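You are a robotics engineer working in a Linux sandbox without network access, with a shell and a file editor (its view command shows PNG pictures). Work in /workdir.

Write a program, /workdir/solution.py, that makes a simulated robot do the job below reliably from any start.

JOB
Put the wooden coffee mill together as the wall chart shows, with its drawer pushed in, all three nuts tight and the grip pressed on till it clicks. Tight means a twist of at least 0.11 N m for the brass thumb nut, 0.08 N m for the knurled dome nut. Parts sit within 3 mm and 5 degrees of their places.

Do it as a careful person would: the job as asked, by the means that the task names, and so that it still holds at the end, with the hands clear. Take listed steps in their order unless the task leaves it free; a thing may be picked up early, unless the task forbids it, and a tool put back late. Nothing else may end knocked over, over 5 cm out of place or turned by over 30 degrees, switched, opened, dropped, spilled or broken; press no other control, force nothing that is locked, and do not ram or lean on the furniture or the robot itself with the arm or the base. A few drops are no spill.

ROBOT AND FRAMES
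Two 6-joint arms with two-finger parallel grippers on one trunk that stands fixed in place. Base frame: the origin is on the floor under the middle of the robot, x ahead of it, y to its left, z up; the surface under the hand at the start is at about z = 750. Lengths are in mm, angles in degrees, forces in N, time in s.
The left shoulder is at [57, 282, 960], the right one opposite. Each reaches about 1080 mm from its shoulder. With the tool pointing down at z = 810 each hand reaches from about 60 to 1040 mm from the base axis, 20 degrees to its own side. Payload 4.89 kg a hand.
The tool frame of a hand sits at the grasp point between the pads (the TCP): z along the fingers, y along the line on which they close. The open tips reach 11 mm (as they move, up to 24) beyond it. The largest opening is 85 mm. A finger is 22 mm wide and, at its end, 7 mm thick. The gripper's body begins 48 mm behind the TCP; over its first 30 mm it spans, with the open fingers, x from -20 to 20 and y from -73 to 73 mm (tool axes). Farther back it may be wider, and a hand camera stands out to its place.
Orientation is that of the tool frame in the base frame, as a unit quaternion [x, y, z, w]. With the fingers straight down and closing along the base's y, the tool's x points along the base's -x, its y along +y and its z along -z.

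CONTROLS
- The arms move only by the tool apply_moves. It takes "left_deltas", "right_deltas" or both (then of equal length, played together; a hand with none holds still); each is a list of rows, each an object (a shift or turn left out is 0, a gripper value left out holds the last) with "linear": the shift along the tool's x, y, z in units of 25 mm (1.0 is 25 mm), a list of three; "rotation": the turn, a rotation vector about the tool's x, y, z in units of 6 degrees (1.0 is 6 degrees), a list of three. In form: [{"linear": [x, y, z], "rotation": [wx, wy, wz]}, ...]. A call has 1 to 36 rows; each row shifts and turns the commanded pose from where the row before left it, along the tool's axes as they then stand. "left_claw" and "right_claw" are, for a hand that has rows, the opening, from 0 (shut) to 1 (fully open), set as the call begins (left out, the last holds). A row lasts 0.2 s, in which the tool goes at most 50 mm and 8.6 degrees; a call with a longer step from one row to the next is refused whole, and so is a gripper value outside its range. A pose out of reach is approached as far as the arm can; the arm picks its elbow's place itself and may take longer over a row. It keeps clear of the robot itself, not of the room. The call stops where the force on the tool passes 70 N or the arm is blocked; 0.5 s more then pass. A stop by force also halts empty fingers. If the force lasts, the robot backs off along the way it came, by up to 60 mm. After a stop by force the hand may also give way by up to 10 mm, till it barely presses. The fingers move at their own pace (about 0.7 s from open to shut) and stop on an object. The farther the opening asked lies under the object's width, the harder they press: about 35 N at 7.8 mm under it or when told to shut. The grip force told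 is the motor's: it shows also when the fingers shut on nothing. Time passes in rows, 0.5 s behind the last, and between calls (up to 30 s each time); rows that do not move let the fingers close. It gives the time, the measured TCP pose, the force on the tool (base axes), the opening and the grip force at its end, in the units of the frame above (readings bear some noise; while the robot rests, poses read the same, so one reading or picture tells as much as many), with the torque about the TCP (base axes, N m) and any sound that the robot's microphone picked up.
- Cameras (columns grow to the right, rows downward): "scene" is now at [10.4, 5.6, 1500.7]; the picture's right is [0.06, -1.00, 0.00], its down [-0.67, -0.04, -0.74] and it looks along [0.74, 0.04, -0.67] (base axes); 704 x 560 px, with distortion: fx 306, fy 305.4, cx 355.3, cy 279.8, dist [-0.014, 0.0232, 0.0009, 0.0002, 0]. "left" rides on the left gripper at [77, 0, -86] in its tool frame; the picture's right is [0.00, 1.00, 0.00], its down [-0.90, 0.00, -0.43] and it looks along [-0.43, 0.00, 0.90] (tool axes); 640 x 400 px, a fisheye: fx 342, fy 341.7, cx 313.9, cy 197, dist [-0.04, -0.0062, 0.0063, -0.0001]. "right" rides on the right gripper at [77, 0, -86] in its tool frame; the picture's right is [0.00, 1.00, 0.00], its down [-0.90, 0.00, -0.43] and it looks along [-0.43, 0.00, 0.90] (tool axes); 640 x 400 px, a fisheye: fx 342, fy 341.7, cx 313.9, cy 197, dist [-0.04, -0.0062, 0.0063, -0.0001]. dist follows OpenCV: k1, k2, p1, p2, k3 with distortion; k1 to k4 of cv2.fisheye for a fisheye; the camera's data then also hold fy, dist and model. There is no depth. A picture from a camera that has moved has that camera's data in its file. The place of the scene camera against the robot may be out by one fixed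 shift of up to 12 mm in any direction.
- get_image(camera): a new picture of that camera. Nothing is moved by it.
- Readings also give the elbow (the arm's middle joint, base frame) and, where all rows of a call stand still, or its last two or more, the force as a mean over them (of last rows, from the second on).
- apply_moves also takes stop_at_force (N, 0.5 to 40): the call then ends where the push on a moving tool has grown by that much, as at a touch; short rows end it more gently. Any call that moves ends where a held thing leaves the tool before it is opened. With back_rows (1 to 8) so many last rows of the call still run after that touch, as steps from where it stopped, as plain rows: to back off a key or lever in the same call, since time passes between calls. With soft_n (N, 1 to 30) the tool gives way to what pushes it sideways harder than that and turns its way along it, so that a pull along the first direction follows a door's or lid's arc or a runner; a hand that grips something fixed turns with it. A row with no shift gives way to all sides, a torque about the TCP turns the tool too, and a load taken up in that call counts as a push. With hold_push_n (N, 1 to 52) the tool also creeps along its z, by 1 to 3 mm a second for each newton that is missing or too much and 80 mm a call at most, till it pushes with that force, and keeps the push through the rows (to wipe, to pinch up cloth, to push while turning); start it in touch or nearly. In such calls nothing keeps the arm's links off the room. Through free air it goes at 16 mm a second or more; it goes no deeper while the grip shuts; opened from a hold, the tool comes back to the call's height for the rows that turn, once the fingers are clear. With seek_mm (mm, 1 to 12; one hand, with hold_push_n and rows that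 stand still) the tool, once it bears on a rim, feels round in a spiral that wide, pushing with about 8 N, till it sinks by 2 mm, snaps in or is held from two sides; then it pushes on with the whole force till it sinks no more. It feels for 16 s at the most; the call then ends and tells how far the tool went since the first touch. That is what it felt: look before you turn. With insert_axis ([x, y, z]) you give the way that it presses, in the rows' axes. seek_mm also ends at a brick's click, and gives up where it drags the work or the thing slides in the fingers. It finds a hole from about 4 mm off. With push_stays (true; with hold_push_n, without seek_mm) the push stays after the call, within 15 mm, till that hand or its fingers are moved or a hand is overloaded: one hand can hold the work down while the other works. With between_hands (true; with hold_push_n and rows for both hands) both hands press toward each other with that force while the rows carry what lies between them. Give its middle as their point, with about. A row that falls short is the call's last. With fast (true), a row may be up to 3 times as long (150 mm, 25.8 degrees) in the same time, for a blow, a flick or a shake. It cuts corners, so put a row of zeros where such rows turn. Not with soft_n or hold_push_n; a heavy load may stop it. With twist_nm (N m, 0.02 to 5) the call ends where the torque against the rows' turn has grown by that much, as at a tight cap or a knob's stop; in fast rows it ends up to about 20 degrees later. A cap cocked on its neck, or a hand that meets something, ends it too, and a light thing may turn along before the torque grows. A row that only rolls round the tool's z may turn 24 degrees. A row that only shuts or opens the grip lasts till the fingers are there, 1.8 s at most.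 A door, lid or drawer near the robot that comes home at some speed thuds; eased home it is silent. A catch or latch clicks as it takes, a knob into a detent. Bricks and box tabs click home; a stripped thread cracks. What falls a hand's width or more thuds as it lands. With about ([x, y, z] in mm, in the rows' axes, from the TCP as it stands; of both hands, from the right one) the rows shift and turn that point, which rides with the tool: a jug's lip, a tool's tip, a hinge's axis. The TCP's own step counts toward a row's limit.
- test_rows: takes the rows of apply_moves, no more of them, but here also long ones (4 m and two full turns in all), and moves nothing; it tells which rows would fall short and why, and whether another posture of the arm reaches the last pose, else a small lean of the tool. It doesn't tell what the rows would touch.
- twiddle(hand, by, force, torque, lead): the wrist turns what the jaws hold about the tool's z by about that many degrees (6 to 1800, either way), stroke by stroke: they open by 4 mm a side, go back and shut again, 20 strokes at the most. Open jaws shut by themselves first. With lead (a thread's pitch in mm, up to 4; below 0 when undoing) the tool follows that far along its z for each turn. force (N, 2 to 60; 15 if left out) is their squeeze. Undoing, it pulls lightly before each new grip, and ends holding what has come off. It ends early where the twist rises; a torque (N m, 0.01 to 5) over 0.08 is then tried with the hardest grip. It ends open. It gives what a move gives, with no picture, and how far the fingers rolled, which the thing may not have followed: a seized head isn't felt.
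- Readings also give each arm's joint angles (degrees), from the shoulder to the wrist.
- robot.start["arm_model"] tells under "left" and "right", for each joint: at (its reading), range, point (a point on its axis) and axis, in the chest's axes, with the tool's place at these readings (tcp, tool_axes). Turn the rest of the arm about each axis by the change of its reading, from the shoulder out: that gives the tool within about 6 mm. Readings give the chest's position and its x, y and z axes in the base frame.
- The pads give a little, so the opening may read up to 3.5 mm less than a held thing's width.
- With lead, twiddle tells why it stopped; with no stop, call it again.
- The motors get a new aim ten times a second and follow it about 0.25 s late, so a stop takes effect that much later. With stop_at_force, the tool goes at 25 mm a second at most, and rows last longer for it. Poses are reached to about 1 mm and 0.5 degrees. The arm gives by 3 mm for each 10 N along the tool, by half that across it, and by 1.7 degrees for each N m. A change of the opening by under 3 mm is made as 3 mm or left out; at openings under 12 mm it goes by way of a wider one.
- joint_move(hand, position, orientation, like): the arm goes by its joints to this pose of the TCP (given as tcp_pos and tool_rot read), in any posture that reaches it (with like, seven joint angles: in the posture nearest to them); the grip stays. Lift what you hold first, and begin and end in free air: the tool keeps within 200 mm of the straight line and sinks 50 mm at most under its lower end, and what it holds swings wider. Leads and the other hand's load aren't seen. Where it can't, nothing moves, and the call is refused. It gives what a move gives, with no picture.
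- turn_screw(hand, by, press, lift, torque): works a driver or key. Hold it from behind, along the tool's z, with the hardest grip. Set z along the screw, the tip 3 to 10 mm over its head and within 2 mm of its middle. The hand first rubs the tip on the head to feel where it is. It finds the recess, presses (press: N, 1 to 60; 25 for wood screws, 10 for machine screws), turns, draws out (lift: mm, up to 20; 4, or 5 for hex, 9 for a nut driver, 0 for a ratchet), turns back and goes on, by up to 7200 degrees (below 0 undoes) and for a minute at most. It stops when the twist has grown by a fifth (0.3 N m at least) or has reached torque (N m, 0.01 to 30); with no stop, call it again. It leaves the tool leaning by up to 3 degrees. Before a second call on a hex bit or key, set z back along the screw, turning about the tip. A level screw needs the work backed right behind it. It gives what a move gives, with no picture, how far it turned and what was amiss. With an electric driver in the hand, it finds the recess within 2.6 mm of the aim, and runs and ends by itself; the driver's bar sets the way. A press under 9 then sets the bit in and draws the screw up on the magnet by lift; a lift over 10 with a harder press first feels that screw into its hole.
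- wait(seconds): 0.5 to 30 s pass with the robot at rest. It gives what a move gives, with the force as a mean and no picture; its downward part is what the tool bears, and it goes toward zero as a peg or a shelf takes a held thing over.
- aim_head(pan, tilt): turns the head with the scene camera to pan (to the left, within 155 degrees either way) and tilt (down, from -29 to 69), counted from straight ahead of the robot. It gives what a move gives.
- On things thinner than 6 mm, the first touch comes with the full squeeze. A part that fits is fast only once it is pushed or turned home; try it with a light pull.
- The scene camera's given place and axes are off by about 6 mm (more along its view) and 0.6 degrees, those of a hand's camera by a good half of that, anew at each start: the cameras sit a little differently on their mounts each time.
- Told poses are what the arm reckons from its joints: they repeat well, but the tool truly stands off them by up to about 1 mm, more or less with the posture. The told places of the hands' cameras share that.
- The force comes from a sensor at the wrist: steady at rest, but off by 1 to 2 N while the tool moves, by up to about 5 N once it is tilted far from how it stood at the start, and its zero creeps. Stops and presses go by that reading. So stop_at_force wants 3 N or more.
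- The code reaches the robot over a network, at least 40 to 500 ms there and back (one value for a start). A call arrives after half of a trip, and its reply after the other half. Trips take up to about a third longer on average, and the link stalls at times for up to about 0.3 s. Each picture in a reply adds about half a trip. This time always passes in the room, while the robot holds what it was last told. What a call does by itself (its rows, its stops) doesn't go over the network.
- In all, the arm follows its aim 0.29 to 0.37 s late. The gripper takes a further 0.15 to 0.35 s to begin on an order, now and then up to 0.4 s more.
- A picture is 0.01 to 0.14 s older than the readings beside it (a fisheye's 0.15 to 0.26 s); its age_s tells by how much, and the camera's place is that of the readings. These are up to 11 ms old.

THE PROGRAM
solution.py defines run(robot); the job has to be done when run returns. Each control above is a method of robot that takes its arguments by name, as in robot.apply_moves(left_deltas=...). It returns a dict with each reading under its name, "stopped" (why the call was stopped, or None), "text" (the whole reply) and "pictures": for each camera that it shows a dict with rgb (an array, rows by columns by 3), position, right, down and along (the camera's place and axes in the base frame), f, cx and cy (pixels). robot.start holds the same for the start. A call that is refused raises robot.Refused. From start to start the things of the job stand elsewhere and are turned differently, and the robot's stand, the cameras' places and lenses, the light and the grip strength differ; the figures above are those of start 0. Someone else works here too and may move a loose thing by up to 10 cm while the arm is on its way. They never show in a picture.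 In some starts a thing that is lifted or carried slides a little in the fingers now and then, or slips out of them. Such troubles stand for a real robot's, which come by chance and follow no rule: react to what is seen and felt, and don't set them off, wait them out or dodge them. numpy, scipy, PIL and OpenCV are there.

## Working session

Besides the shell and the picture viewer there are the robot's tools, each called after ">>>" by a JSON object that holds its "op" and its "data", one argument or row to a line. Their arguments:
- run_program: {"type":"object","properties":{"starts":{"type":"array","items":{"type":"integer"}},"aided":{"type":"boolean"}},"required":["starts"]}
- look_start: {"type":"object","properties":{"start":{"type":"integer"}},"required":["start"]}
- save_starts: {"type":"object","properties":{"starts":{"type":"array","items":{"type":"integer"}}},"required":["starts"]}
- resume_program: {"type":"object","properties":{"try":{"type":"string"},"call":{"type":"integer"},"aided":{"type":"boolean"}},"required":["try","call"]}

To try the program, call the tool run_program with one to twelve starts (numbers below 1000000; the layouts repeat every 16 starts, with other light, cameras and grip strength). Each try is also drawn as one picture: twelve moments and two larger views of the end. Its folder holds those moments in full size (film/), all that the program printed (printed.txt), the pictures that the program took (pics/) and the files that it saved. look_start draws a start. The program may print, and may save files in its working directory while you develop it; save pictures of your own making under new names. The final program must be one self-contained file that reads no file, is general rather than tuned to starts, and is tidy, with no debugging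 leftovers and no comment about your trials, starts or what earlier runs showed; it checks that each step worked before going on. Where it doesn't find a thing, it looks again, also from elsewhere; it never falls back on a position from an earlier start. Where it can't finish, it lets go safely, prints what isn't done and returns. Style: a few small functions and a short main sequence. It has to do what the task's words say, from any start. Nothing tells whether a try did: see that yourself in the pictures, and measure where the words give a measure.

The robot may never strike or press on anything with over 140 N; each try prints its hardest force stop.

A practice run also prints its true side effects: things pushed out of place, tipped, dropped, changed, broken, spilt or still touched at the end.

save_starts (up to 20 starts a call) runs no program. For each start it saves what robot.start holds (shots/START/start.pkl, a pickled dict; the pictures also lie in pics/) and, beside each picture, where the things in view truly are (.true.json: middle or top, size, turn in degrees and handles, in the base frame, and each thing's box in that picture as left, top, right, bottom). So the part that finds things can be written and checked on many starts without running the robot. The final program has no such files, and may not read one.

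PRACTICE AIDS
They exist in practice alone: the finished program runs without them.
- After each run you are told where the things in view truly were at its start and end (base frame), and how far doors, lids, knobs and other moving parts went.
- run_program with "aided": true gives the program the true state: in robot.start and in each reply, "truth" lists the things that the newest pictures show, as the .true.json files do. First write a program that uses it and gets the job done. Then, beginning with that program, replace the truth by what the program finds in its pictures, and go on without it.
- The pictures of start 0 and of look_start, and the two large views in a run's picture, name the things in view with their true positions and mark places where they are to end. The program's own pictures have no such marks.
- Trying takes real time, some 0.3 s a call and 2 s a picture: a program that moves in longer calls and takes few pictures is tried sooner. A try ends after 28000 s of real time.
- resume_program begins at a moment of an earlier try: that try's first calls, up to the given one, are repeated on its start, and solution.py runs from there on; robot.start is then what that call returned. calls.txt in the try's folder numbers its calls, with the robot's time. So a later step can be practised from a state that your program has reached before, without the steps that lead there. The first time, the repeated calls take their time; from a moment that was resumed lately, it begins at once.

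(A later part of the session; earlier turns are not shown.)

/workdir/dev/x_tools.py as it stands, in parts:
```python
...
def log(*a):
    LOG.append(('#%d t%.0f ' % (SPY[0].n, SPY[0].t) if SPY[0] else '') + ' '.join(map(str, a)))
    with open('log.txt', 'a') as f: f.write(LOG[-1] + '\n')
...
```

>>> {"op": "run_program", "data": {
  "starts": [48,55,61,59],
  "aided": true
}}

```text
start 48: the program ran to its end; ended at 1259 s after 560 calls; force stops 0; side effects: none; picture: runs/021_start48/film.png
truly, at the start (base frame, mm): coffee mill body middle [790.0, 120.0, 820.0], turned -90.0 degrees; grounds drawer middle [819.0, 331.0, 773.0], turned -90.0 degrees; black bridge middle [794.0, 237.0, 765.0], turned 0.0 degrees; mill spindle middle [827.0, -115.0, 813.0], turned -90.0 degrees; grinding ring middle [899.0, -111.0, 764.0], turned -90.0 degrees; copper hopper middle [887.0, -13.0, 773.0], turned -90.0 degrees; white spacer middle [723.0, -59.0, 760.0], turned -153.0 degrees; setting wheel middle [746.0, 11.0, 758.0], turned 59.0 degrees; mill crank middle [814.0, -23.0, 765.0], turned -90.0 degrees; brass thumb nut middle [724.0, 359.0, 761.0], turned -90.0 degrees; brass thumb nut middle [724.0, 307.0, 761.0], turned -90.0 degrees; knurled dome nut middle [765.0, -109.0, 764.0], turned -90.0 degrees; wooden crank grip middle [720.0, -118.0, 767.0], turned -62.0 degrees; mug middle [770.0, 445.0, 797.0], turned 110.0 degrees; left mill tray middle [794.0, 297.0, 756.0], turned -90.0 degrees; bar spoon middle [725.0, -310.0, 754.0], turned 88.0 degrees
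truly, at the end (base frame, mm): coffee mill body middle [683.0, 118.0, 820.0], turned -90.0 degrees; grounds drawer middle [661.0, 119.0, 781.0], turned -90.0 degrees; black bridge middle [683.0, 119.0, 878.0], turned 89.0 degrees; mill spindle middle [683.0, 118.0, 864.0], turned -91.0 degrees; grinding ring middle [683.0, 119.0, 834.0], turned -60.0 degrees; copper hopper middle [683.0, 119.0, 855.0], turned -80.0 degrees; white spacer middle [684.0, 119.0, 890.0], turned -111.0 degrees; setting wheel middle [684.0, 119.0, 900.0], turned 24.0 degrees; mill crank middle [718.0, 118.0, 913.0], turned -1.0 degrees; brass thumb nut middle [682.0, 69.0, 889.0], turned -126.0 degrees; brass thumb nut middle [683.0, 167.0, 889.0], turned -157.0 degrees; knurled dome nut middle [699.0, 124.0, 861.0], turned 22.0 degrees; wooden crank grip middle [721.0, -118.0, 767.0], turned -62.0 degrees; mug middle [770.0, 445.0, 797.0], turned 110.0 degrees; left mill tray middle [794.0, 297.0, 756.0], turned -90.0 degrees; bar spoon middle [725.0, -310.0, 754.0], turned 88.0 degrees
Mishap: the fingers did not get the right thumb nut
Mishap: the dome nut has come off
Mishap: the dome nut has come off
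Mishap: the dome nut has come off
Mishap: the dome nut has come off
Mishap: the dome nut has come off
Mishap: the dome nut has come off
Not done: giving up on the dome nut

start 55: the program ran to its end; ended at 805 s after 303 calls; force stops 0; side effects: none; picture: runs/021_start55/film.png
truly, at the start (base frame, mm): coffee mill body middle [787.0, -30.0, 820.0], turned -91.0 degrees; grounds drawer middle [819.0, 181.0, 773.0], turned -90.0 degrees; black bridge middle [794.0, 87.0, 765.0], turned 0.0 degrees; mill spindle middle [839.0, -264.0, 813.0], turned -90.0 degrees; grinding ring middle [911.0, -261.0, 764.0], turned -90.0 degrees; copper hopper middle [899.0, -163.0, 773.0], turned -90.0 degrees; white spacer middle [792.0, -271.0, 760.0], turned 75.0 degrees; setting wheel middle [735.0, -158.0, 758.0], turned 9.0 degrees; mill crank middle [826.0, -172.0, 765.0], turned -90.0 degrees; brass thumb nut middle [724.0, 209.0, 761.0], turned -90.0 degrees; brass thumb nut middle [722.0, 125.0, 761.0], turned -86.0 degrees; knurled dome nut middle [755.0, -272.0, 764.0], turned -6.0 degrees; wooden crank grip middle [738.0, -208.0, 767.0], turned -61.0 degrees; bar spoon middle [725.0, -460.0, 754.0], turned 88.0 degrees; blue ice cream ball middle [813.0, -370.0, 779.0], turned -10.0 degrees; mug middle [770.0, 295.0, 797.0], turned 110.0 degrees
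truly, at the end (base frame, mm): coffee mill body middle [686.0, -31.0, 820.0], turned -90.0 degrees; grounds drawer middle [664.0, -30.0, 781.0], turned -90.0 degrees; black bridge middle [686.0, -31.0, 878.0], turned -91.0 degrees; mill spindle middle [686.0, -31.0, 863.0], turned -91.0 degrees; grinding ring middle [686.0, -31.0, 834.0], turned -61.0 degrees; copper hopper middle [686.0, -31.0, 855.0], turned -77.0 degrees; white spacer middle [686.0, -31.0, 890.0], turned 45.0 degrees; setting wheel middle [735.0, -158.0, 758.0], turned 9.0 degrees; mill crank middle [826.0, -172.0, 765.0], turned -90.0 degrees; brass thumb nut middle [686.0, 18.0, 889.0], turned -57.0 degrees; brass thumb nut middle [685.0, -80.0, 889.0], turned 174.0 degrees; knurled dome nut middle [755.0, -272.0, 764.0], turned -6.0 degrees; wooden crank grip middle [738.0, -208.0, 767.0], turned -61.0 degrees; right mill tray middle [831.0, -206.0, 759.0], turned -90.0 degrees; green ice cream ball middle [831.0, -338.0, 779.0], turned -50.0 degrees; blue ice cream ball middle [813.0, -370.0, 779.0], turned -10.0 degrees
Mishap: the right hand did not get to its place
Mishap: the right hand did not get to its place
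Mishap: the right hand did not get to its place
Mishap: the right hand did not get to its place
Mishap: the right hand did not get to its place
Mishap: the right hand did not get to its place
Not done: giving up on the setting wheel

start 61: the program ran to its end; ended at 1435 s after 565 calls; force stops 0; side effects: cm dome on the floor; picture: runs/021_start61/film.png
truly, at the start (base frame, mm): coffee mill body middle [790.0, 70.0, 820.0], turned -90.0 degrees; grounds drawer middle [819.0, 281.0, 773.0], turned -90.0 degrees; black bridge middle [794.0, 187.0, 765.0], turned 0.0 degrees; mill spindle middle [827.0, -165.0, 813.0], turned -90.0 degrees; grinding ring middle [899.0, -161.0, 764.0], turned -90.0 degrees; copper hopper middle [887.0, -63.0, 773.0], turned -90.0 degrees; white spacer middle [715.0, -39.0, 760.0], turned -113.0 degrees; setting wheel middle [765.0, -45.0, 758.0], turned -90.0 degrees; mill crank middle [814.0, -73.0, 765.0], turned -90.0 degrees; brass thumb nut middle [724.0, 309.0, 761.0], turned -90.0 degrees; brass thumb nut middle [724.0, 257.0, 761.0], turned -90.0 degrees; knurled dome nut middle [765.0, -159.0, 764.0], turned -90.0 degrees; wooden crank grip middle [732.0, -112.0, 767.0], turned -29.0 degrees; bar spoon middle [725.0, -360.0, 754.0], turned 88.0 degrees; blue ice cream ball middle [813.0, -270.0, 779.0], turned -10.0 degrees; green ice cream ball middle [831.0, -239.0, 779.0], turned -50.0 degrees
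truly, at the end (base frame, mm): coffee mill body middle [683.0, 70.0, 820.0], turned -90.0 degrees; grounds drawer middle [661.0, 69.0, 781.0], turned -90.0 degrees; black bridge middle [683.0, 70.0, 878.0], turned -90.0 degrees; mill spindle middle [683.0, 70.0, 864.0], turned -90.0 degrees; grinding ring middle [683.0, 70.0, 834.0], turned -61.0 degrees; copper hopper middle [683.0, 70.0, 855.0], turned -76.0 degrees; white spacer middle [684.0, 71.0, 890.0], turned -148.0 degrees; setting wheel middle [684.0, 71.0, 900.0], turned -110.0 degrees; mill crank middle [718.0, 71.0, 913.0], turned 0.0 degrees; brass thumb nut middle [682.0, 119.0, 889.0], turned -68.0 degrees; brass thumb nut middle [683.0, 21.0, 889.0], turned -174.0 degrees; knurled dome nut middle [442.0, -504.0, 11.0], turned 87.0 degrees; wooden crank grip middle [732.0, -112.0, 767.0], turned -29.0 degrees; bar spoon middle [725.0, -360.0, 754.0], turned 88.0 degrees; blue ice cream ball middle [813.0, -270.0, 779.0], turned -10.0 degrees; green ice cream ball middle [831.0, -239.0, 779.0], turned -50.0 degrees
Mishap: the dome nut has come off
Mishap: the dome nut has come off
Mishap: the dome nut has come off
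Mishap: the dome nut has come off
Mishap: the dome nut has come off
Mishap: the dome nut has come off
Not done: giving up on the dome nut

start 59: the program ran to its end; ended at 122 s after 53 calls; force stops 0; side effects: none; picture: runs/021_start59/film.png
truly, at the start (base frame, mm): coffee mill body middle [690.0, 20.0, 820.0], turned -90.0 degrees; grounds drawer middle [716.0, 227.0, 773.0], turned -92.0 degrees; black bridge middle [689.0, 134.0, 765.0], turned -2.0 degrees; mill spindle middle [727.0, -215.0, 813.0], turned -90.0 degrees; grinding ring middle [799.0, -211.0, 764.0], turned -90.0 degrees; copper hopper middle [787.0, -113.0, 773.0], turned -90.0 degrees; white spacer middle [630.0, -221.0, 760.0], turned -60.0 degrees; setting wheel middle [655.0, -91.0, 758.0], turned 100.0 degrees; mill crank middle [714.0, -122.0, 765.0], turned -90.0 degrees; brass thumb nut middle [623.0, 258.0, 761.0], turned -92.0 degrees; brass thumb nut middle [621.0, 206.0, 761.0], turned -92.0 degrees; knurled dome nut middle [652.0, -155.0, 764.0], turned -135.0 degrees; wooden crank grip middle [547.0, -85.0, 763.0], turned -107.0 degrees; bar spoon middle [625.0, -410.0, 754.0], turned 88.0 degrees; blue ice cream ball middle [713.0, -320.0, 779.0], turned -10.0 degrees; green ice cream ball middle [731.0, -288.0, 779.0], turned -50.0 degrees
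truly, at the end (base frame, mm): coffee mill body middle [690.0, 20.0, 820.0], turned -90.0 degrees; grounds drawer middle [716.0, 227.0, 773.0], turned -92.0 degrees; black bridge middle [689.0, 134.0, 765.0], turned -2.0 degrees; mill spindle middle [727.0, -215.0, 813.0], turned -90.0 degrees; grinding ring middle [799.0, -211.0, 764.0], turned -90.0 degrees; copper hopper middle [787.0, -113.0, 773.0], turned -90.0 degrees; white spacer middle [630.0, -221.0, 760.0], turned -60.0 degrees; setting wheel middle [655.0, -91.0, 758.0], turned 100.0 degrees; mill crank middle [714.0, -122.0, 765.0], turned -90.0 degrees; brass thumb nut middle [623.0, 258.0, 761.0], turned -92.0 degrees; brass thumb nut middle [621.0, 206.0, 761.0], turned -92.0 degrees; knurled dome nut middle [652.0, -155.0, 764.0], turned -135.0 degrees; wooden crank grip middle [588.0, 2.0, 763.0], turned -12.0 degrees; bar spoon middle [625.0, -410.0, 754.0], turned 88.0 degrees; blue ice cream ball middle [713.0, -320.0, 779.0], turned -10.0 degrees; green ice cream ball middle [731.0, -288.0, 779.0], turned -50.0 degrees
Mishap: the fingers did not get the grip
Mishap: there is no way to take the grip
Mishap: there is no way to take the grip
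Mishap: there is no way to take the grip
Mishap: there is no way to take the grip
Mishap: there is no way to take the grip
Not done: giving up on the grip
```

```bash
cd /workdir/runs; cat > /workdir/dev/lg.sh <<'EOF'
#!/bin/bash
# lg.sh run from to : compact log lines between two call numbers
awk -v a=$2 -v b=$3 '{n=substr($1,2)+0; if (n>=a && n<=b) print}' /workdir/runs/$1/log.txt | sed -e "s/{'hand'.*torque': \(0\.[0-9]*\)}/\1/" -e 's/the twist at the wrist rose to the torque asked for/TIGHT/' -e 's/apply_moves //' -e "s/'stop_at_force'/saf/" -e 's/stopped in row/row/' -e 's/  */ /g' | cut -c1-${4:-190}
EOF
chmod +x /workdir/dev/lg.sh; grep -n "STEP screw_dome" 021_start48/log.txt 021_start61/log.txt; n=$(grep "STEP screw_dome" 021_start48/log.txt | cut -c2-4); /workdir/dev/lg.sh 021_start48 $n $((n+85)); echo; n=$(grep "STEP screw_dome" 021_start61/log.txt | cut -c2-4); /workdir/dev/lg.sh 021_start61 $n $((n+60))
```

```text
021_start48/log.txt:177:#314 t805 STEP screw_dome_nut_on dome nut wall 1300
021_start61/log.txt:180:#316 t941 STEP screw_dome_nut_on dome nut wall 1494
#314 t805 mill True 0.74 moved [-0.2 -0.5] [682.4 117.6 750. ][0. 0. 0.] ERR [ 0.4 -1.4 1. ] (true z750.0 yaw -90.0 tilt 0)
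#314 t805 seated crank True True 0.45 [ 0.4 -0.6 5.3][-1.3 1.2 0.3] ERR [-1.3 -0.1 3. ] (true z896.0 yaw -15.0 tilt 8)
#314 t805 STEP screw_dome_nut_on dome nut wall 1300
#314 t805 plan dome nut right 3.2 [ 767. -110. 781.] y60 t0 tips [0. 0. 3.]
#317 t810 find dome nut True need 0.25 [0.58, 0.51, 0.46, 0.44] [ 767.2 -108. 754. ][0. 0. 0.] ERR [2.2 1. 0. ] (true z754.0 yaw -90.0 tilt 0)
#317 t810 plan dome nut right 3.0 [ 767. -108. 781.] y60 t0 tips [0. 0. 3.]
#324 t821 load dome nut True [0.55, 0.55] shift [ 1.1 -0.3 0.6] turn [-0. 0.1 -0. ] gap 21.6 ERR [ 1.2 0.6 -0.3] (true z938.0 yaw -106.0 tilt 0)
#324 t821 mill True 0.89 moved [1.1 1.7] [683.5 119.3 750. ][ 0. 0. -0.2] ERR [1.5 0.3 1. ] (true z750.0 yaw -90.0 tilt 0)
#326 t823 load dome nut True [0.5, 0.42] shift [ 0.9 -0.4 0.2] turn [-0. 0.1 -0. ] gap 21.6 ERR [ 1. -0.3 -0.3] (true z933.0 yaw -106.0 tilt 0)
#326 t823 mill True 0.80 moved [-0.2 0.3] [683.3 119.7 750. ][ 0. 0. -0.2] ERR [1.3 0.7 1. ] (true z750.0 yaw -90.0 tilt 0)
#328 t824 load dome nut True [0.62, 0.62] shift [ 0.3 -0. -0.1] turn [-0. 0. -0.] gap 21.6 ERR [ 1.2 -0.1 -0.9] (true z930.0 yaw -106.0 tilt 0)
#328 t824 mill True 0.65 moved [-1.7 -0.3] [681.6 119.4 750. ][ 0. 0. -0.] ERR [-0.4 0.4 1. ] (true z750.0 yaw -90.0 tilt 0)
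#330 t828 {saf: 4} [681.9 120.4 949.6] F [0.2 0.1 0.8] | row 7 (right hand): touch
#330 t828 lower True [682. 120. 941.] y45 t-0 off [-0. 0.1 8.2] F [0.2 0.1 0.8]
#333 t830 mill True 0.85 moved [1.4 0.1] [683.1 119.4 750. ][ 0. 0. -0.3] ERR [1.1 0.4 1. ] (true z750.0 yaw -90.0 tilt 0)
#333 t830 seated dome nut True True 0.44 [-0.4 -0.1 -0.9][ 0.5 0.2 -0. ] ERR [-14.9 -2.6 62. ] (true z846.0 yaw 16.0 tilt 28)
#335 t832 mill True 0.63 moved [0.3 0.6] [683.4 120.1 750. ][ 0. 0. -0.2] ERR [1.4 1.1 1. ] (true z750.0 yaw -90.0 tilt 0)
#343 t849 mill True 0.55 moved [-0.2 -2. ] [683.2 118.1 750. ][ 0. 0. -0.5] ERR [ 1.2 -0.9 1. ] (true z750.0 yaw -90.0 tilt 0)
#346 t855 twiddle 0.14 [682.5 118.3 946.9] F [ 0.6 0.1 -0.4] | fingers rolled: 0.0 / strokes: 0 / stopped: the jaws are shut, and hold nothing
#349 t858 twiddle 0.14 [683. 118.5 946.9] F [0.5 0.3 0.2] | fingers rolled: 0.0 / strokes: 0 / stopped: the jaws are shut, and hold nothing
#352 t862 twiddle 0.14 [682.8 118.1 946.9] F [ 0.2 0.3 -0.1] | fingers rolled: 0.0 / strokes: 0 / stopped: the jaws are shut, and hold nothing
#355 t866 twiddle 0.14 [682.8 118.4 946.9] F [0.5 0.3 0.1] | fingers rolled: 0.0 / strokes: 0 / stopped: the jaws are shut, and hold nothing
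#358 t870 twiddle 0.14 [682.7 118.1 946.9] F [ 0.7 0.3 -0.4] | fingers rolled: 0.0 / strokes: 0 / stopped: the jaws are shut, and hold nothing
#365 t881 touch dome nut -7.4
#366 t882 MISHAP the dome nut has come off | last fit 0.55
#371 t889 mill True 0.77 moved [-0.1 -0.4] [683. 117.7 750. ][ 0. 0. -0.2] ERR [ 1. -1.3 1. ] (true z750.0 yaw -90.0 tilt 0)
#371 t889 seated dome nut True True 0.53 [-0.5 -1.2 -0.5][-0.6 0.7 -0. ] ERR [-15. -6.3 63. ] (true z846.0 yaw 20.0 tilt 33)
#373 t892 mill True 0.85 moved [0.6 1.5] [683.6 119.2 750. ][0. 0. 0.] ERR [1.6 0.2 1. ] (true z750.0 yaw -90.0 tilt 0)
#381 t908 mill True 0.50 moved [-0.2 -1.5] [683.4 117.7 750. ][ 0. 0. -0.2] ERR [ 1.4 -1.3 1. ] (true z750.0 yaw -90.0 tilt 0)
#384 t914 twiddle 0.14 [683. 118.1 947. ] F [0.1 0.6 0. ] | fingers rolled: 0.0 / strokes: 0 / stopped: the jaws are shut, and hold nothing
#387 t918 twiddle 0.14 [683.6 117.5 946.8] F [0.1 0.3 0.1] | fingers rolled: 0.0 / strokes: 0 / stopped: the jaws are shut, and hold nothing
#390 t922 twiddle 0.14 [682.7 118. 947. ] F [ 0.2 0.5 -0.2] | fingers rolled: 0.0 / strokes: 0 / stopped: the jaws are shut, and hold nothing
#393 t926 twiddle 0.14 [683.2 117.4 947. ] F [-0.3 0.5 -0.1] | fingers rolled: 0.0 / strokes: 0 / stopped: the jaws are shut, and hold nothing
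#395 t928 {saf: 5} [683.6 117.3 947. ] F [-0.1 0.6 0. ] | row 1 (right hand): touch
#396 t930 twiddle 0.14 [683.6 117.3 947. ] F [-0.1 0.1 -0.2] | fingers rolled: 0.0 / strokes: 0 / stopped: the jaws are shut, and hold nothing

#316 t941 mill True 0.81 moved [-0.5 -0.1] [681.1 69.8 750. ][ 0. 0. -0.] ERR [-0.9 -0.2 1. ] (true z750.0 yaw -90.0 tilt 0)
#316 t941 seated crank True True 0.47 [-0.1 -0.4 4.9][ 0. 1.1 -0.2] ERR [-2.6 1.1 3. ] (true z896.0 yaw -15.0 tilt 8)
#316 t941 STEP screw_dome_nut_on dome nut wall 1494
#316 t941 plan dome nut right 2.2 [ 764. -160. 781.] y60 t0 tips [0. 0. 3.]
#319 t948 find dome nut True need 0.25 [0.65, 0.57, 0.43, 0.42] [ 764.8 -159. 754. ][0. 0. 0.] ERR [-0.2 -0. 0. ] (true z754.0 yaw -90.0 tilt 0)
#319 t948 plan dome nut right 2.1 [ 765. -159. 781.] y75 t0 tips [0. 0. 3.]
#326 t962 load dome nut True [0.75, 0.67] shift [ 0.1 0.6 -0.1] turn [-0. 0.1 0. ] gap 21.5 ERR [ 0.3 -0.4 0.2] (true z939.0 yaw -120.0 tilt 0)
#326 t962 mill True 0.71 moved [-0.2 -0.3] [680.9 69.4 750. ][0. 0. 0.7] ERR [-1.1 -0.6 1. ] (true z750.0 yaw -90.0 tilt 0)
#328 t964 load dome nut True [0.77, 0.77] shift [-0.4 0. -0. ] turn [ 0. -0. 0.] gap 21.5 ERR [-0.4 -0.1 -0.3] (true z934.0 yaw -119.0 tilt 0)
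#328 t964 mill True 0.71 moved [-0.2 -0.4] [680.7 69. 750. ][0. 0. 1.1] ERR [-1.3 -1. 1. ] (true z750.0 yaw -90.0 tilt 0)
#330 t967 load dome nut True [0.75, 0.75] shift [-0.1 0. 0.1] turn [ 0. 0. -0.] gap 21.5 ERR [-0.4 0.8 0.3] (true z929.0 yaw -119.0 tilt 0)
#330 t967 mill True 0.67 moved [-0.2 -0.1] [680.5 68.9 750. ][0. 0. 1.2] ERR [-1.5 -1.1 1. ] (true z750.0 yaw -90.0 tilt 0)
#332 t971 {saf: 4} [680.5 68.7 950.4] F [ 0.1 -0.3 1.2] | row 6 (right hand): touch
#332 t971 lower True [680. 68. 941.] y46 t0 off [0.2 0.3 9. ] F [ 0.1 -0.3 1.2]
#334 t974 {} [679.8 68.3 991.6] F [-0.2 -0.5 -0.2] | heard: thud, thud, thud, thud
#335 t974 mill True 0.65 moved [ 0.2 -0.1] [680.7 68.8 750. ][0. 0. 1.2] ERR [-1.3 -1.2 1. ] (true z750.0 yaw -90.0 tilt 0)
#335 t974 seated dome nut True True 0.44 [ 0.1 0. -0.5][ 0.3 -0.6 0. ] ERR [248.7 558.8 913. ] (true z-7.0 yaw 2.0 tilt 120)
#337 t977 mill True 0.79 moved [1.3 0.3] [682. 69.1 750. ][0. 0. 0.4] ERR [-0. -0.9 1. ] (true z750.0 yaw -90.0 tilt 0)
#344 t996 mill True 0.44 moved [-1.4 0.5] [680.5 69.6 750. ][ 0. 0. -0.1] ERR [-1.5 -0.4 1. ] (true z750.0 yaw -90.0 tilt 0)
#347 t1003 twiddle 0.14 [680.2 69.7 946.8] F [-0.2 -0.3 0.5] | fingers rolled: 0.0 / strokes: 0 / stopped: the grip shut on nothing
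#350 t1008 twiddle 0.14 [680.2 69.8 946.7] F [-0.1 0.2 0.4] | fingers rolled: 0.0 / strokes: 0 / stopped: the jaws are shut, and hold nothing
#353 t1013 twiddle 0.14 [680.2 69.9 946.8] F [-0.5 -0.1 0.8] | fingers rolled: 0.0 / strokes: 0 / stopped: the jaws are shut, and hold nothing
#356 t1018 twiddle 0.14 [681.3 69.4 946.7] F [-0.2 0. 0.6] | fingers rolled: 0.0 / strokes: 0 / stopped: the jaws are shut, and hold nothing
#359 t1023 twiddle 0.14 [680.4 69.3 947. ] F [-0.4 0. 0.6] | fingers rolled: 0.0 / strokes: 0 / stopped: the jaws are shut, and hold nothing
#366 t1037 touch dome nut -8.0
#367 t1039 MISHAP the dome nut has come off | last fit 0.44
#373 t1048 mill True 0.72 moved [-0.1 -0. ] [680.4 69.5 750. ][ 0. 0. -0.3] ERR [-1.6 -0.5 1. ] (true z750.0 yaw -90.0 tilt 0)
#373 t1048 seated dome nut True True 0.56 [ 0.3 -1. 0.9][-1.1 0.2 -0. ] ERR [238.5 573.5 913. ] (true z-7.0 yaw 87.0 tilt 119)
#375 t1052 mill True 0.79 moved [ 1.5 -0.4] [681.9 69.2 750. ][ 0. 0. -0.] ERR [-0.1 -0.8 1. ] (true z750.0 yaw -90.0 tilt 0)
```

```bash
cd /workdir/runs; /workdir/dev/lg.sh 021_start55 286 296 330; echo; /workdir/dev/lg.sh 021_start59 22 45; echo; grep -B9 -A6 "did not get the right" 021_start48/log.txt | cut -c1-170;  grep -h -E "STRAY|touch |load .* False|gap [0-9.-]+ 0" 021_start*/log.txt | cut -c1-150
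```

```text
#287 t780 mill True 0.78 moved [ 0.5 -0.1] [686. -30.7 750. ][ 0. 0. -0.6] ERR [0. 0.3 1. ] (true z750.0 yaw -90.0 tilt 0)
#287 t780 seated spacer True True 0.80 [-0.3 -0.3 0.7][-0.4 0.3 0. ] ERR [ 0.1 0.3 -0. ] (true z884.0 yaw 45.0 tilt 0)
#287 t780 STEP stack setting wheel wall 1271
#287 t780 plan setting wheel right 22.2 [ 723. -159. 780.] y0 t45 tips [4. 0. 8.9]
#290 t786 find setting wheel True need 0.25 [0.57, 0.5, 0.0] [ 735.7 -157.1 754. ][0. 0. 0.] ERR [0.7 0.9 0.4] (true z754.0 yaw 9.0 tilt 0)
#290 t786 plan setting wheel right 23.0 [ 748. -154. 780.] y15 t-45 tips [-3.8 -1. 8.9]
#292 t792 {'right_claw': 0.4517647058823529} [ 732.1 -159.3 959.3] F [ 1.6 -0.7 1.1] | right hand out of reach, approached as far as the arm can: row 13 (row 13: joint 3 at its end (1 is at the shoulder); short by 2.0 mm and 7.0 degrees)
#293 t793 {} [ 737.2 -157.1 888. ] F [ 0.7 -1. 0.5] | right hand out of reach, approached as far as the arm can: row 3 (row 3: joint 3 at its end (1 is at the shoulder); short by 20.0 mm and 1.0 degrees)
#293 t793 MISHAP the right hand did not get to its place | last fit 0.69
#295 t795 {} [ 735.8 -157.9 899.2] F [ 1. -0.4 1.1] | right hand out of reach, approached as far as the arm can: row 1 (row 1: joint 3 at its end (1 is at the shoulder); short by 13.0 mm and 0.0 degrees)
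#295 t795 MISHAP the right hand did not get to its place | last fit 0.69

#25 t47 find_mill True [0.51, 0.51, 0.5] [689.6 21.4 750. ][0. 0. 0.] ERR [-0.4 1.4 1. ] (true z750.0 yaw -90.0 tilt 0)
#25 t47 find hopper True need 0.4 [0.42, 0.42, 0.24, 0.23] [ 785.2 -112.2 754. ][0. 0. 0.] ERR [-1.7 0.8 0. ] (true z754.0 yaw -90.0 tilt 0)
#25 t47 find grip True need 0.4 [0.63, 0.62, 0.62, 0.62] [550.9 -67.5 763.4][ 81.9 62.5 -79.3] ERR [-0.5 1.6 -0.1] (true z750.0 yaw -107.0 tilt 91)
#25 t47 find drawer True need 0.4 [0.51, 0.51, 0.36, 0.36] [683.2 227.4 754. ][ 0. 0. -2.1] ERR [-0. -0.8 0.2] (true z754.0 yaw -92.0 tilt 0)
#25 t47 find bridge True need 0.4 [0.64, 0.62, 0.62, 0.44] [689.2 132.9 761. ][ 0. 0. 178.2] ERR [ 0.2 -1.1 0. ] (true z761.0 yaw -2.0 tilt 0)
#25 t47 find left thumb nut True need 0.4 [0.65, 0.65, 0.58, 0.58] [622.9 257. 754. ][0. 0. 0.] ERR [-0.1 -1. 0. ] (true z754.0 yaw -92.0 tilt 0)
#25 t47 find right thumb nut True need 0.4 [0.58, 0.58, 0.57, 0.57] [621.3 205.3 754. ][0. 0. 0.] ERR [ 0.4 -0.7 0. ] (true z754.0 yaw -92.0 tilt 0)
#25 t47 find spacer True need 0.4 [0.53, 0.4, 0.31, 0.21] [ 629.4 -220.1 754. ][0. 0. 0.] ERR [-0.6 0.9 0. ] (true z754.0 yaw -60.0 tilt 0)
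#25 t47 find crank True need 0.4 [0.49, 0.49, 0.49, 0.42] [712.3 -88.2 754. ][ 0. 0. -89.3] ERR [-1.3 0.4 0. ] (true z754.0 yaw -90.0 tilt 0)
#25 t47 find grinding ring True need 0.4 [0.45, 0.45, 0.45, 0.44] [ 797.6 -209.4 754. ][0. 0. 0.] ERR [-1.3 1.6 0.5] (true z754.0 yaw -90.0 tilt 0)
#25 t47 find setting wheel True need 0.4 [0.54, 0.54, 0.54, 0.54] [654.1 -89.9 754. ][0. 0. 0.] ERR [-0.8 1.1 0.4] (true z754.0 yaw 100.0 tilt 0)
#25 t47 find spindle False need 0.4 [0.36, 0.36, 0.23, 0.18] [ 726.6 -214.4 754. ][0. 0. 0.] ERR [-0.3 0.6 0.5] (true z754.0 yaw -90.0 tilt 0)
#25 t47 find dome nut True need 0.4 [0.53, 0.52, 0.52, 0.52] [ 651.2 -153.7 754. ][0. 0. 0.] ERR [-0.8 1.3 0. ] (true z754.0 yaw -135.0 tilt 0)
#25 t47 find spindle True need 0.25 [0.36, 0.29, 0.28, 0.26] [ 726.6 -214.3 754. ][0. 0. 0.] ERR [-0.3 0.7 0.5] (true z754.0 yaw -90.0 tilt 0)
#25 t47 plan grip right 2.0 [545. -89. 780.] y75 t2 tips [ 6.8 -0. 22. ]
#29 t82 find grip True need 0.25 [0.75, 0.67, 0.61, 0.55] [550.9 -67.1 763.3][ 83. 63. -78.9] ERR [ -7.5 -12. -0.6] (true z750.0 yaw -107.0 tilt 91)
#29 t82 plan grip right 1.8 [545. -89. 779.] y74 t3 tips [ 6.8 -0. 22.1]
#32 t88 MISHAP the fingers did not get the grip | last fit 0.43
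#36 t94 find grip True need 0.4 [0.52, 0.49, 0.49, 0.29] [589.4 18. 763.4][ 78.2 64.5 -76.6] ERR [-1.7 -0.2 0.1] (true z746.0 yaw -12.0 tilt 90)
#36 t94 plan grip right 37.3 [581. -26. 773.] y-101 t-66 tips [-0.7 0. 23.5]
#39 t101 find grip True need 0.25 [0.64, 0.57, 0.55, 0.5] [591.4 19.2 763.3][ 81.2 65.7 -75.9] ERR [-0.1 1.1 -0.9] (true z746.0 yaw -12.0 tilt 90)
#39 t101 plan grip right inf
#39 t101 plan grip right inf
#39 t101 MISHAP there is no way to take the grip | last fit 0.67
#43 t108 find grip True need 0.4 [0.63, 0.62, 0.61, 0.61] [591.1 18.6 763. ][ 76.7 63.5 -77.4] ERR [0. 0.4 0.1] (true z746.0 yaw -12.0 tilt 90)
#43 t108 plan grip right inf
#43 t108 plan grip right inf
#43 t108 MISHAP there is no way to take the grip | last fit 0.76
#45 t110 find grip True need 0.4 [0.61, 0.6, 0.58, 0.4] [590.6 18.5 762. ][ 76.5 61.8 -80.4] ERR [-1.1 0.4 -0.4] (true z746.0 yaw -12.0 tilt 90)
#45 t110 plan grip right inf
#45 t110 plan grip right inf
#45 t110 MISHAP there is no way to take the grip | last fit 0.49

#171 t308   mill True 0.67 moved [-0.6  0.6] [680.7 119.1 750. ][0.  0.  0.2] ERR [-1.3  0.1  1. ] (true z750.0 yaw -90.0 tilt 0)
#171 t308   seated left thumb nut True True 0.82 [0.4 0.6 6.8][ 2.4  0.1 -0. ] ERR [-1.5  0.1 -6. ] (true z888.0 yaw -158.0 tilt 0)
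#175 t312   mill True 0.77 moved [ 1.8 -0.6] [682.5 118.5 750. ][0.  0.  0.8] ERR [ 0.5 -0.5  1. ] (true z750.0 yaw -90.0 tilt 0)
#178 t377     twiddle {'hand': 'left', 'by': 1000, 'lead': 1.0, 'torque': 0.15} [681.8 167.9 910. ] F [ 0.3 -0.6  0.4] | fingers rolled: 1000.0 / strokes: 7
#181 t444     twiddle {'hand': 'left', 'by': 1000, 'lead': 1.0, 'torque': 0.15} [682.1 168.9 911.6] F [ 0.3 -0.7  0. ] | fingers rolled: 1000.0 / strokes: 7
#182 t446 STEP start_thumb_nut right thumb nut wall 711
#182 t446   plan right thumb nut left 7.7 [724. 358. 788.] y-75 t0 tips [ 0.  -0.   9.9]
#186 t451   find right thumb nut True need 0.25 [0.74, 0.65, 0.45, 0.43] [725.4 357.4 754. ][0. 0. 0.] ERR [-29.6  44.4   0. ] (true z754.0 yaw -86.0 tilt 0)
#186 t451   plan right thumb nut left 7.5 [725. 357. 788.] y-75 t0 tips [ 0.  -0.   9.9]
#189 t456 MISHAP the fingers did not get the right thumb nut | last fit 0.46
#193 t461   find right thumb nut True need 0.4 [0.69, 0.57, 0.55, 0.5] [769.  291.8 754. ][0. 0. 0.] ERR [ 0.  -0.2  0. ] (true z754.0 yaw -84.0 tilt 0)
#193 t461   plan right thumb nut left 2.2 [769. 292. 783.] y-45 t0 tips [ 0.  -0.   5.1]
#196 t466   find right thumb nut True need 0.25 [0.8, 0.7, 0.45, 0.42] [768.2 290.6 754. ][0. 0. 0.] ERR [-0.7 -1.4  0. ] (true z754.0 yaw -84.0 tilt 0)
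#196 t466   plan right thumb nut left 2.1 [768. 291. 783.] y-45 t0 tips [ 0.  -0.   5.1]
#203 t477   load right thumb nut True [0.79, 0.79] shift [-0.  -0.   0.1] turn [ 0.   0.2 -0. ] gap 20.7 ERR [-0.3 -0.5  0.3] (true z935.0 yaw -83.0 tilt 0)
#203 t477   mill True 0.74 moved [-1.   0.6] [681.5 119.1 750. ][0.  0.  0.6] ERR [-0.5  0.1  1. ] (true z750.0 yaw -90.0 tilt 0)
#64 t138   gap 43.6 0.59 ERR [43.4 -0.6 -0.8] (true z758.0 yaw -89.0 tilt 4)
#72 t151   gap -0.7 0.66 ERR [-2.  -0.8 -0.8] (true z762.0 yaw -90.0 tilt 0)
#236 t668   touch right thumb nut -0.1
#251 t712   touch left thumb nut -0.2
#365 t881   touch dome nut -7.4
#402 t940   touch dome nut -6.6
#440 t1000   touch dome nut -7.3
#479 t1062   touch dome nut -6.0
#516 t1188   touch dome nut -7.1
#553 t1247   touch dome nut -6.1
#66 t137   gap 45.2 0.66 ERR [44.8 -1.7 -0.8] (true z757.0 yaw -90.0 tilt 4)
#74 t150   gap 0.2 0.70 ERR [-0.4 -1.4 -0.8] (true z762.0 yaw -90.0 tilt 0)
#87 t174   load spindle False [0.54, 0.7] shift [ 0.2 -0.3  9.7] turn [-0.1  0.5  0. ] gap 11.8 ERR [-0.  -0.1  4.2] (true z888.0 yaw -90.0 tilt 1)
#175 t325   load left thumb nut False [0.6, 0.7] shift [ 1.   0.2 -1.2] turn [ 0.   3.8 -0. ] gap 19.8 ERR [-1.1  1.2  0.7] (true z934.0 yaw -69.0 til
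#249 t702   touch right thumb nut -0.1
#264 t744   touch left thumb nut -0.2
#60 t155   gap 42.5 0.61 ERR [43.9 -1.8 -0.8] (true z758.0 yaw -89.0 tilt 4)
#68 t172   gap 1.0 0.69 ERR [-1.2 -1.6 -0.8] (true z762.0 yaw -90.0 tilt 0)
#225 t750   touch right thumb nut -0.2
#239 t800   touch left thumb nut -0.3
#366 t1037   touch dome nut -8.0
#403 t1112   touch dome nut -7.0
#442 t1191   touch dome nut -6.1
#480 t1267   touch dome nut -5.7
#519 t1344   touch dome nut -7.0
#558 t1421   touch dome nut -5.8
```

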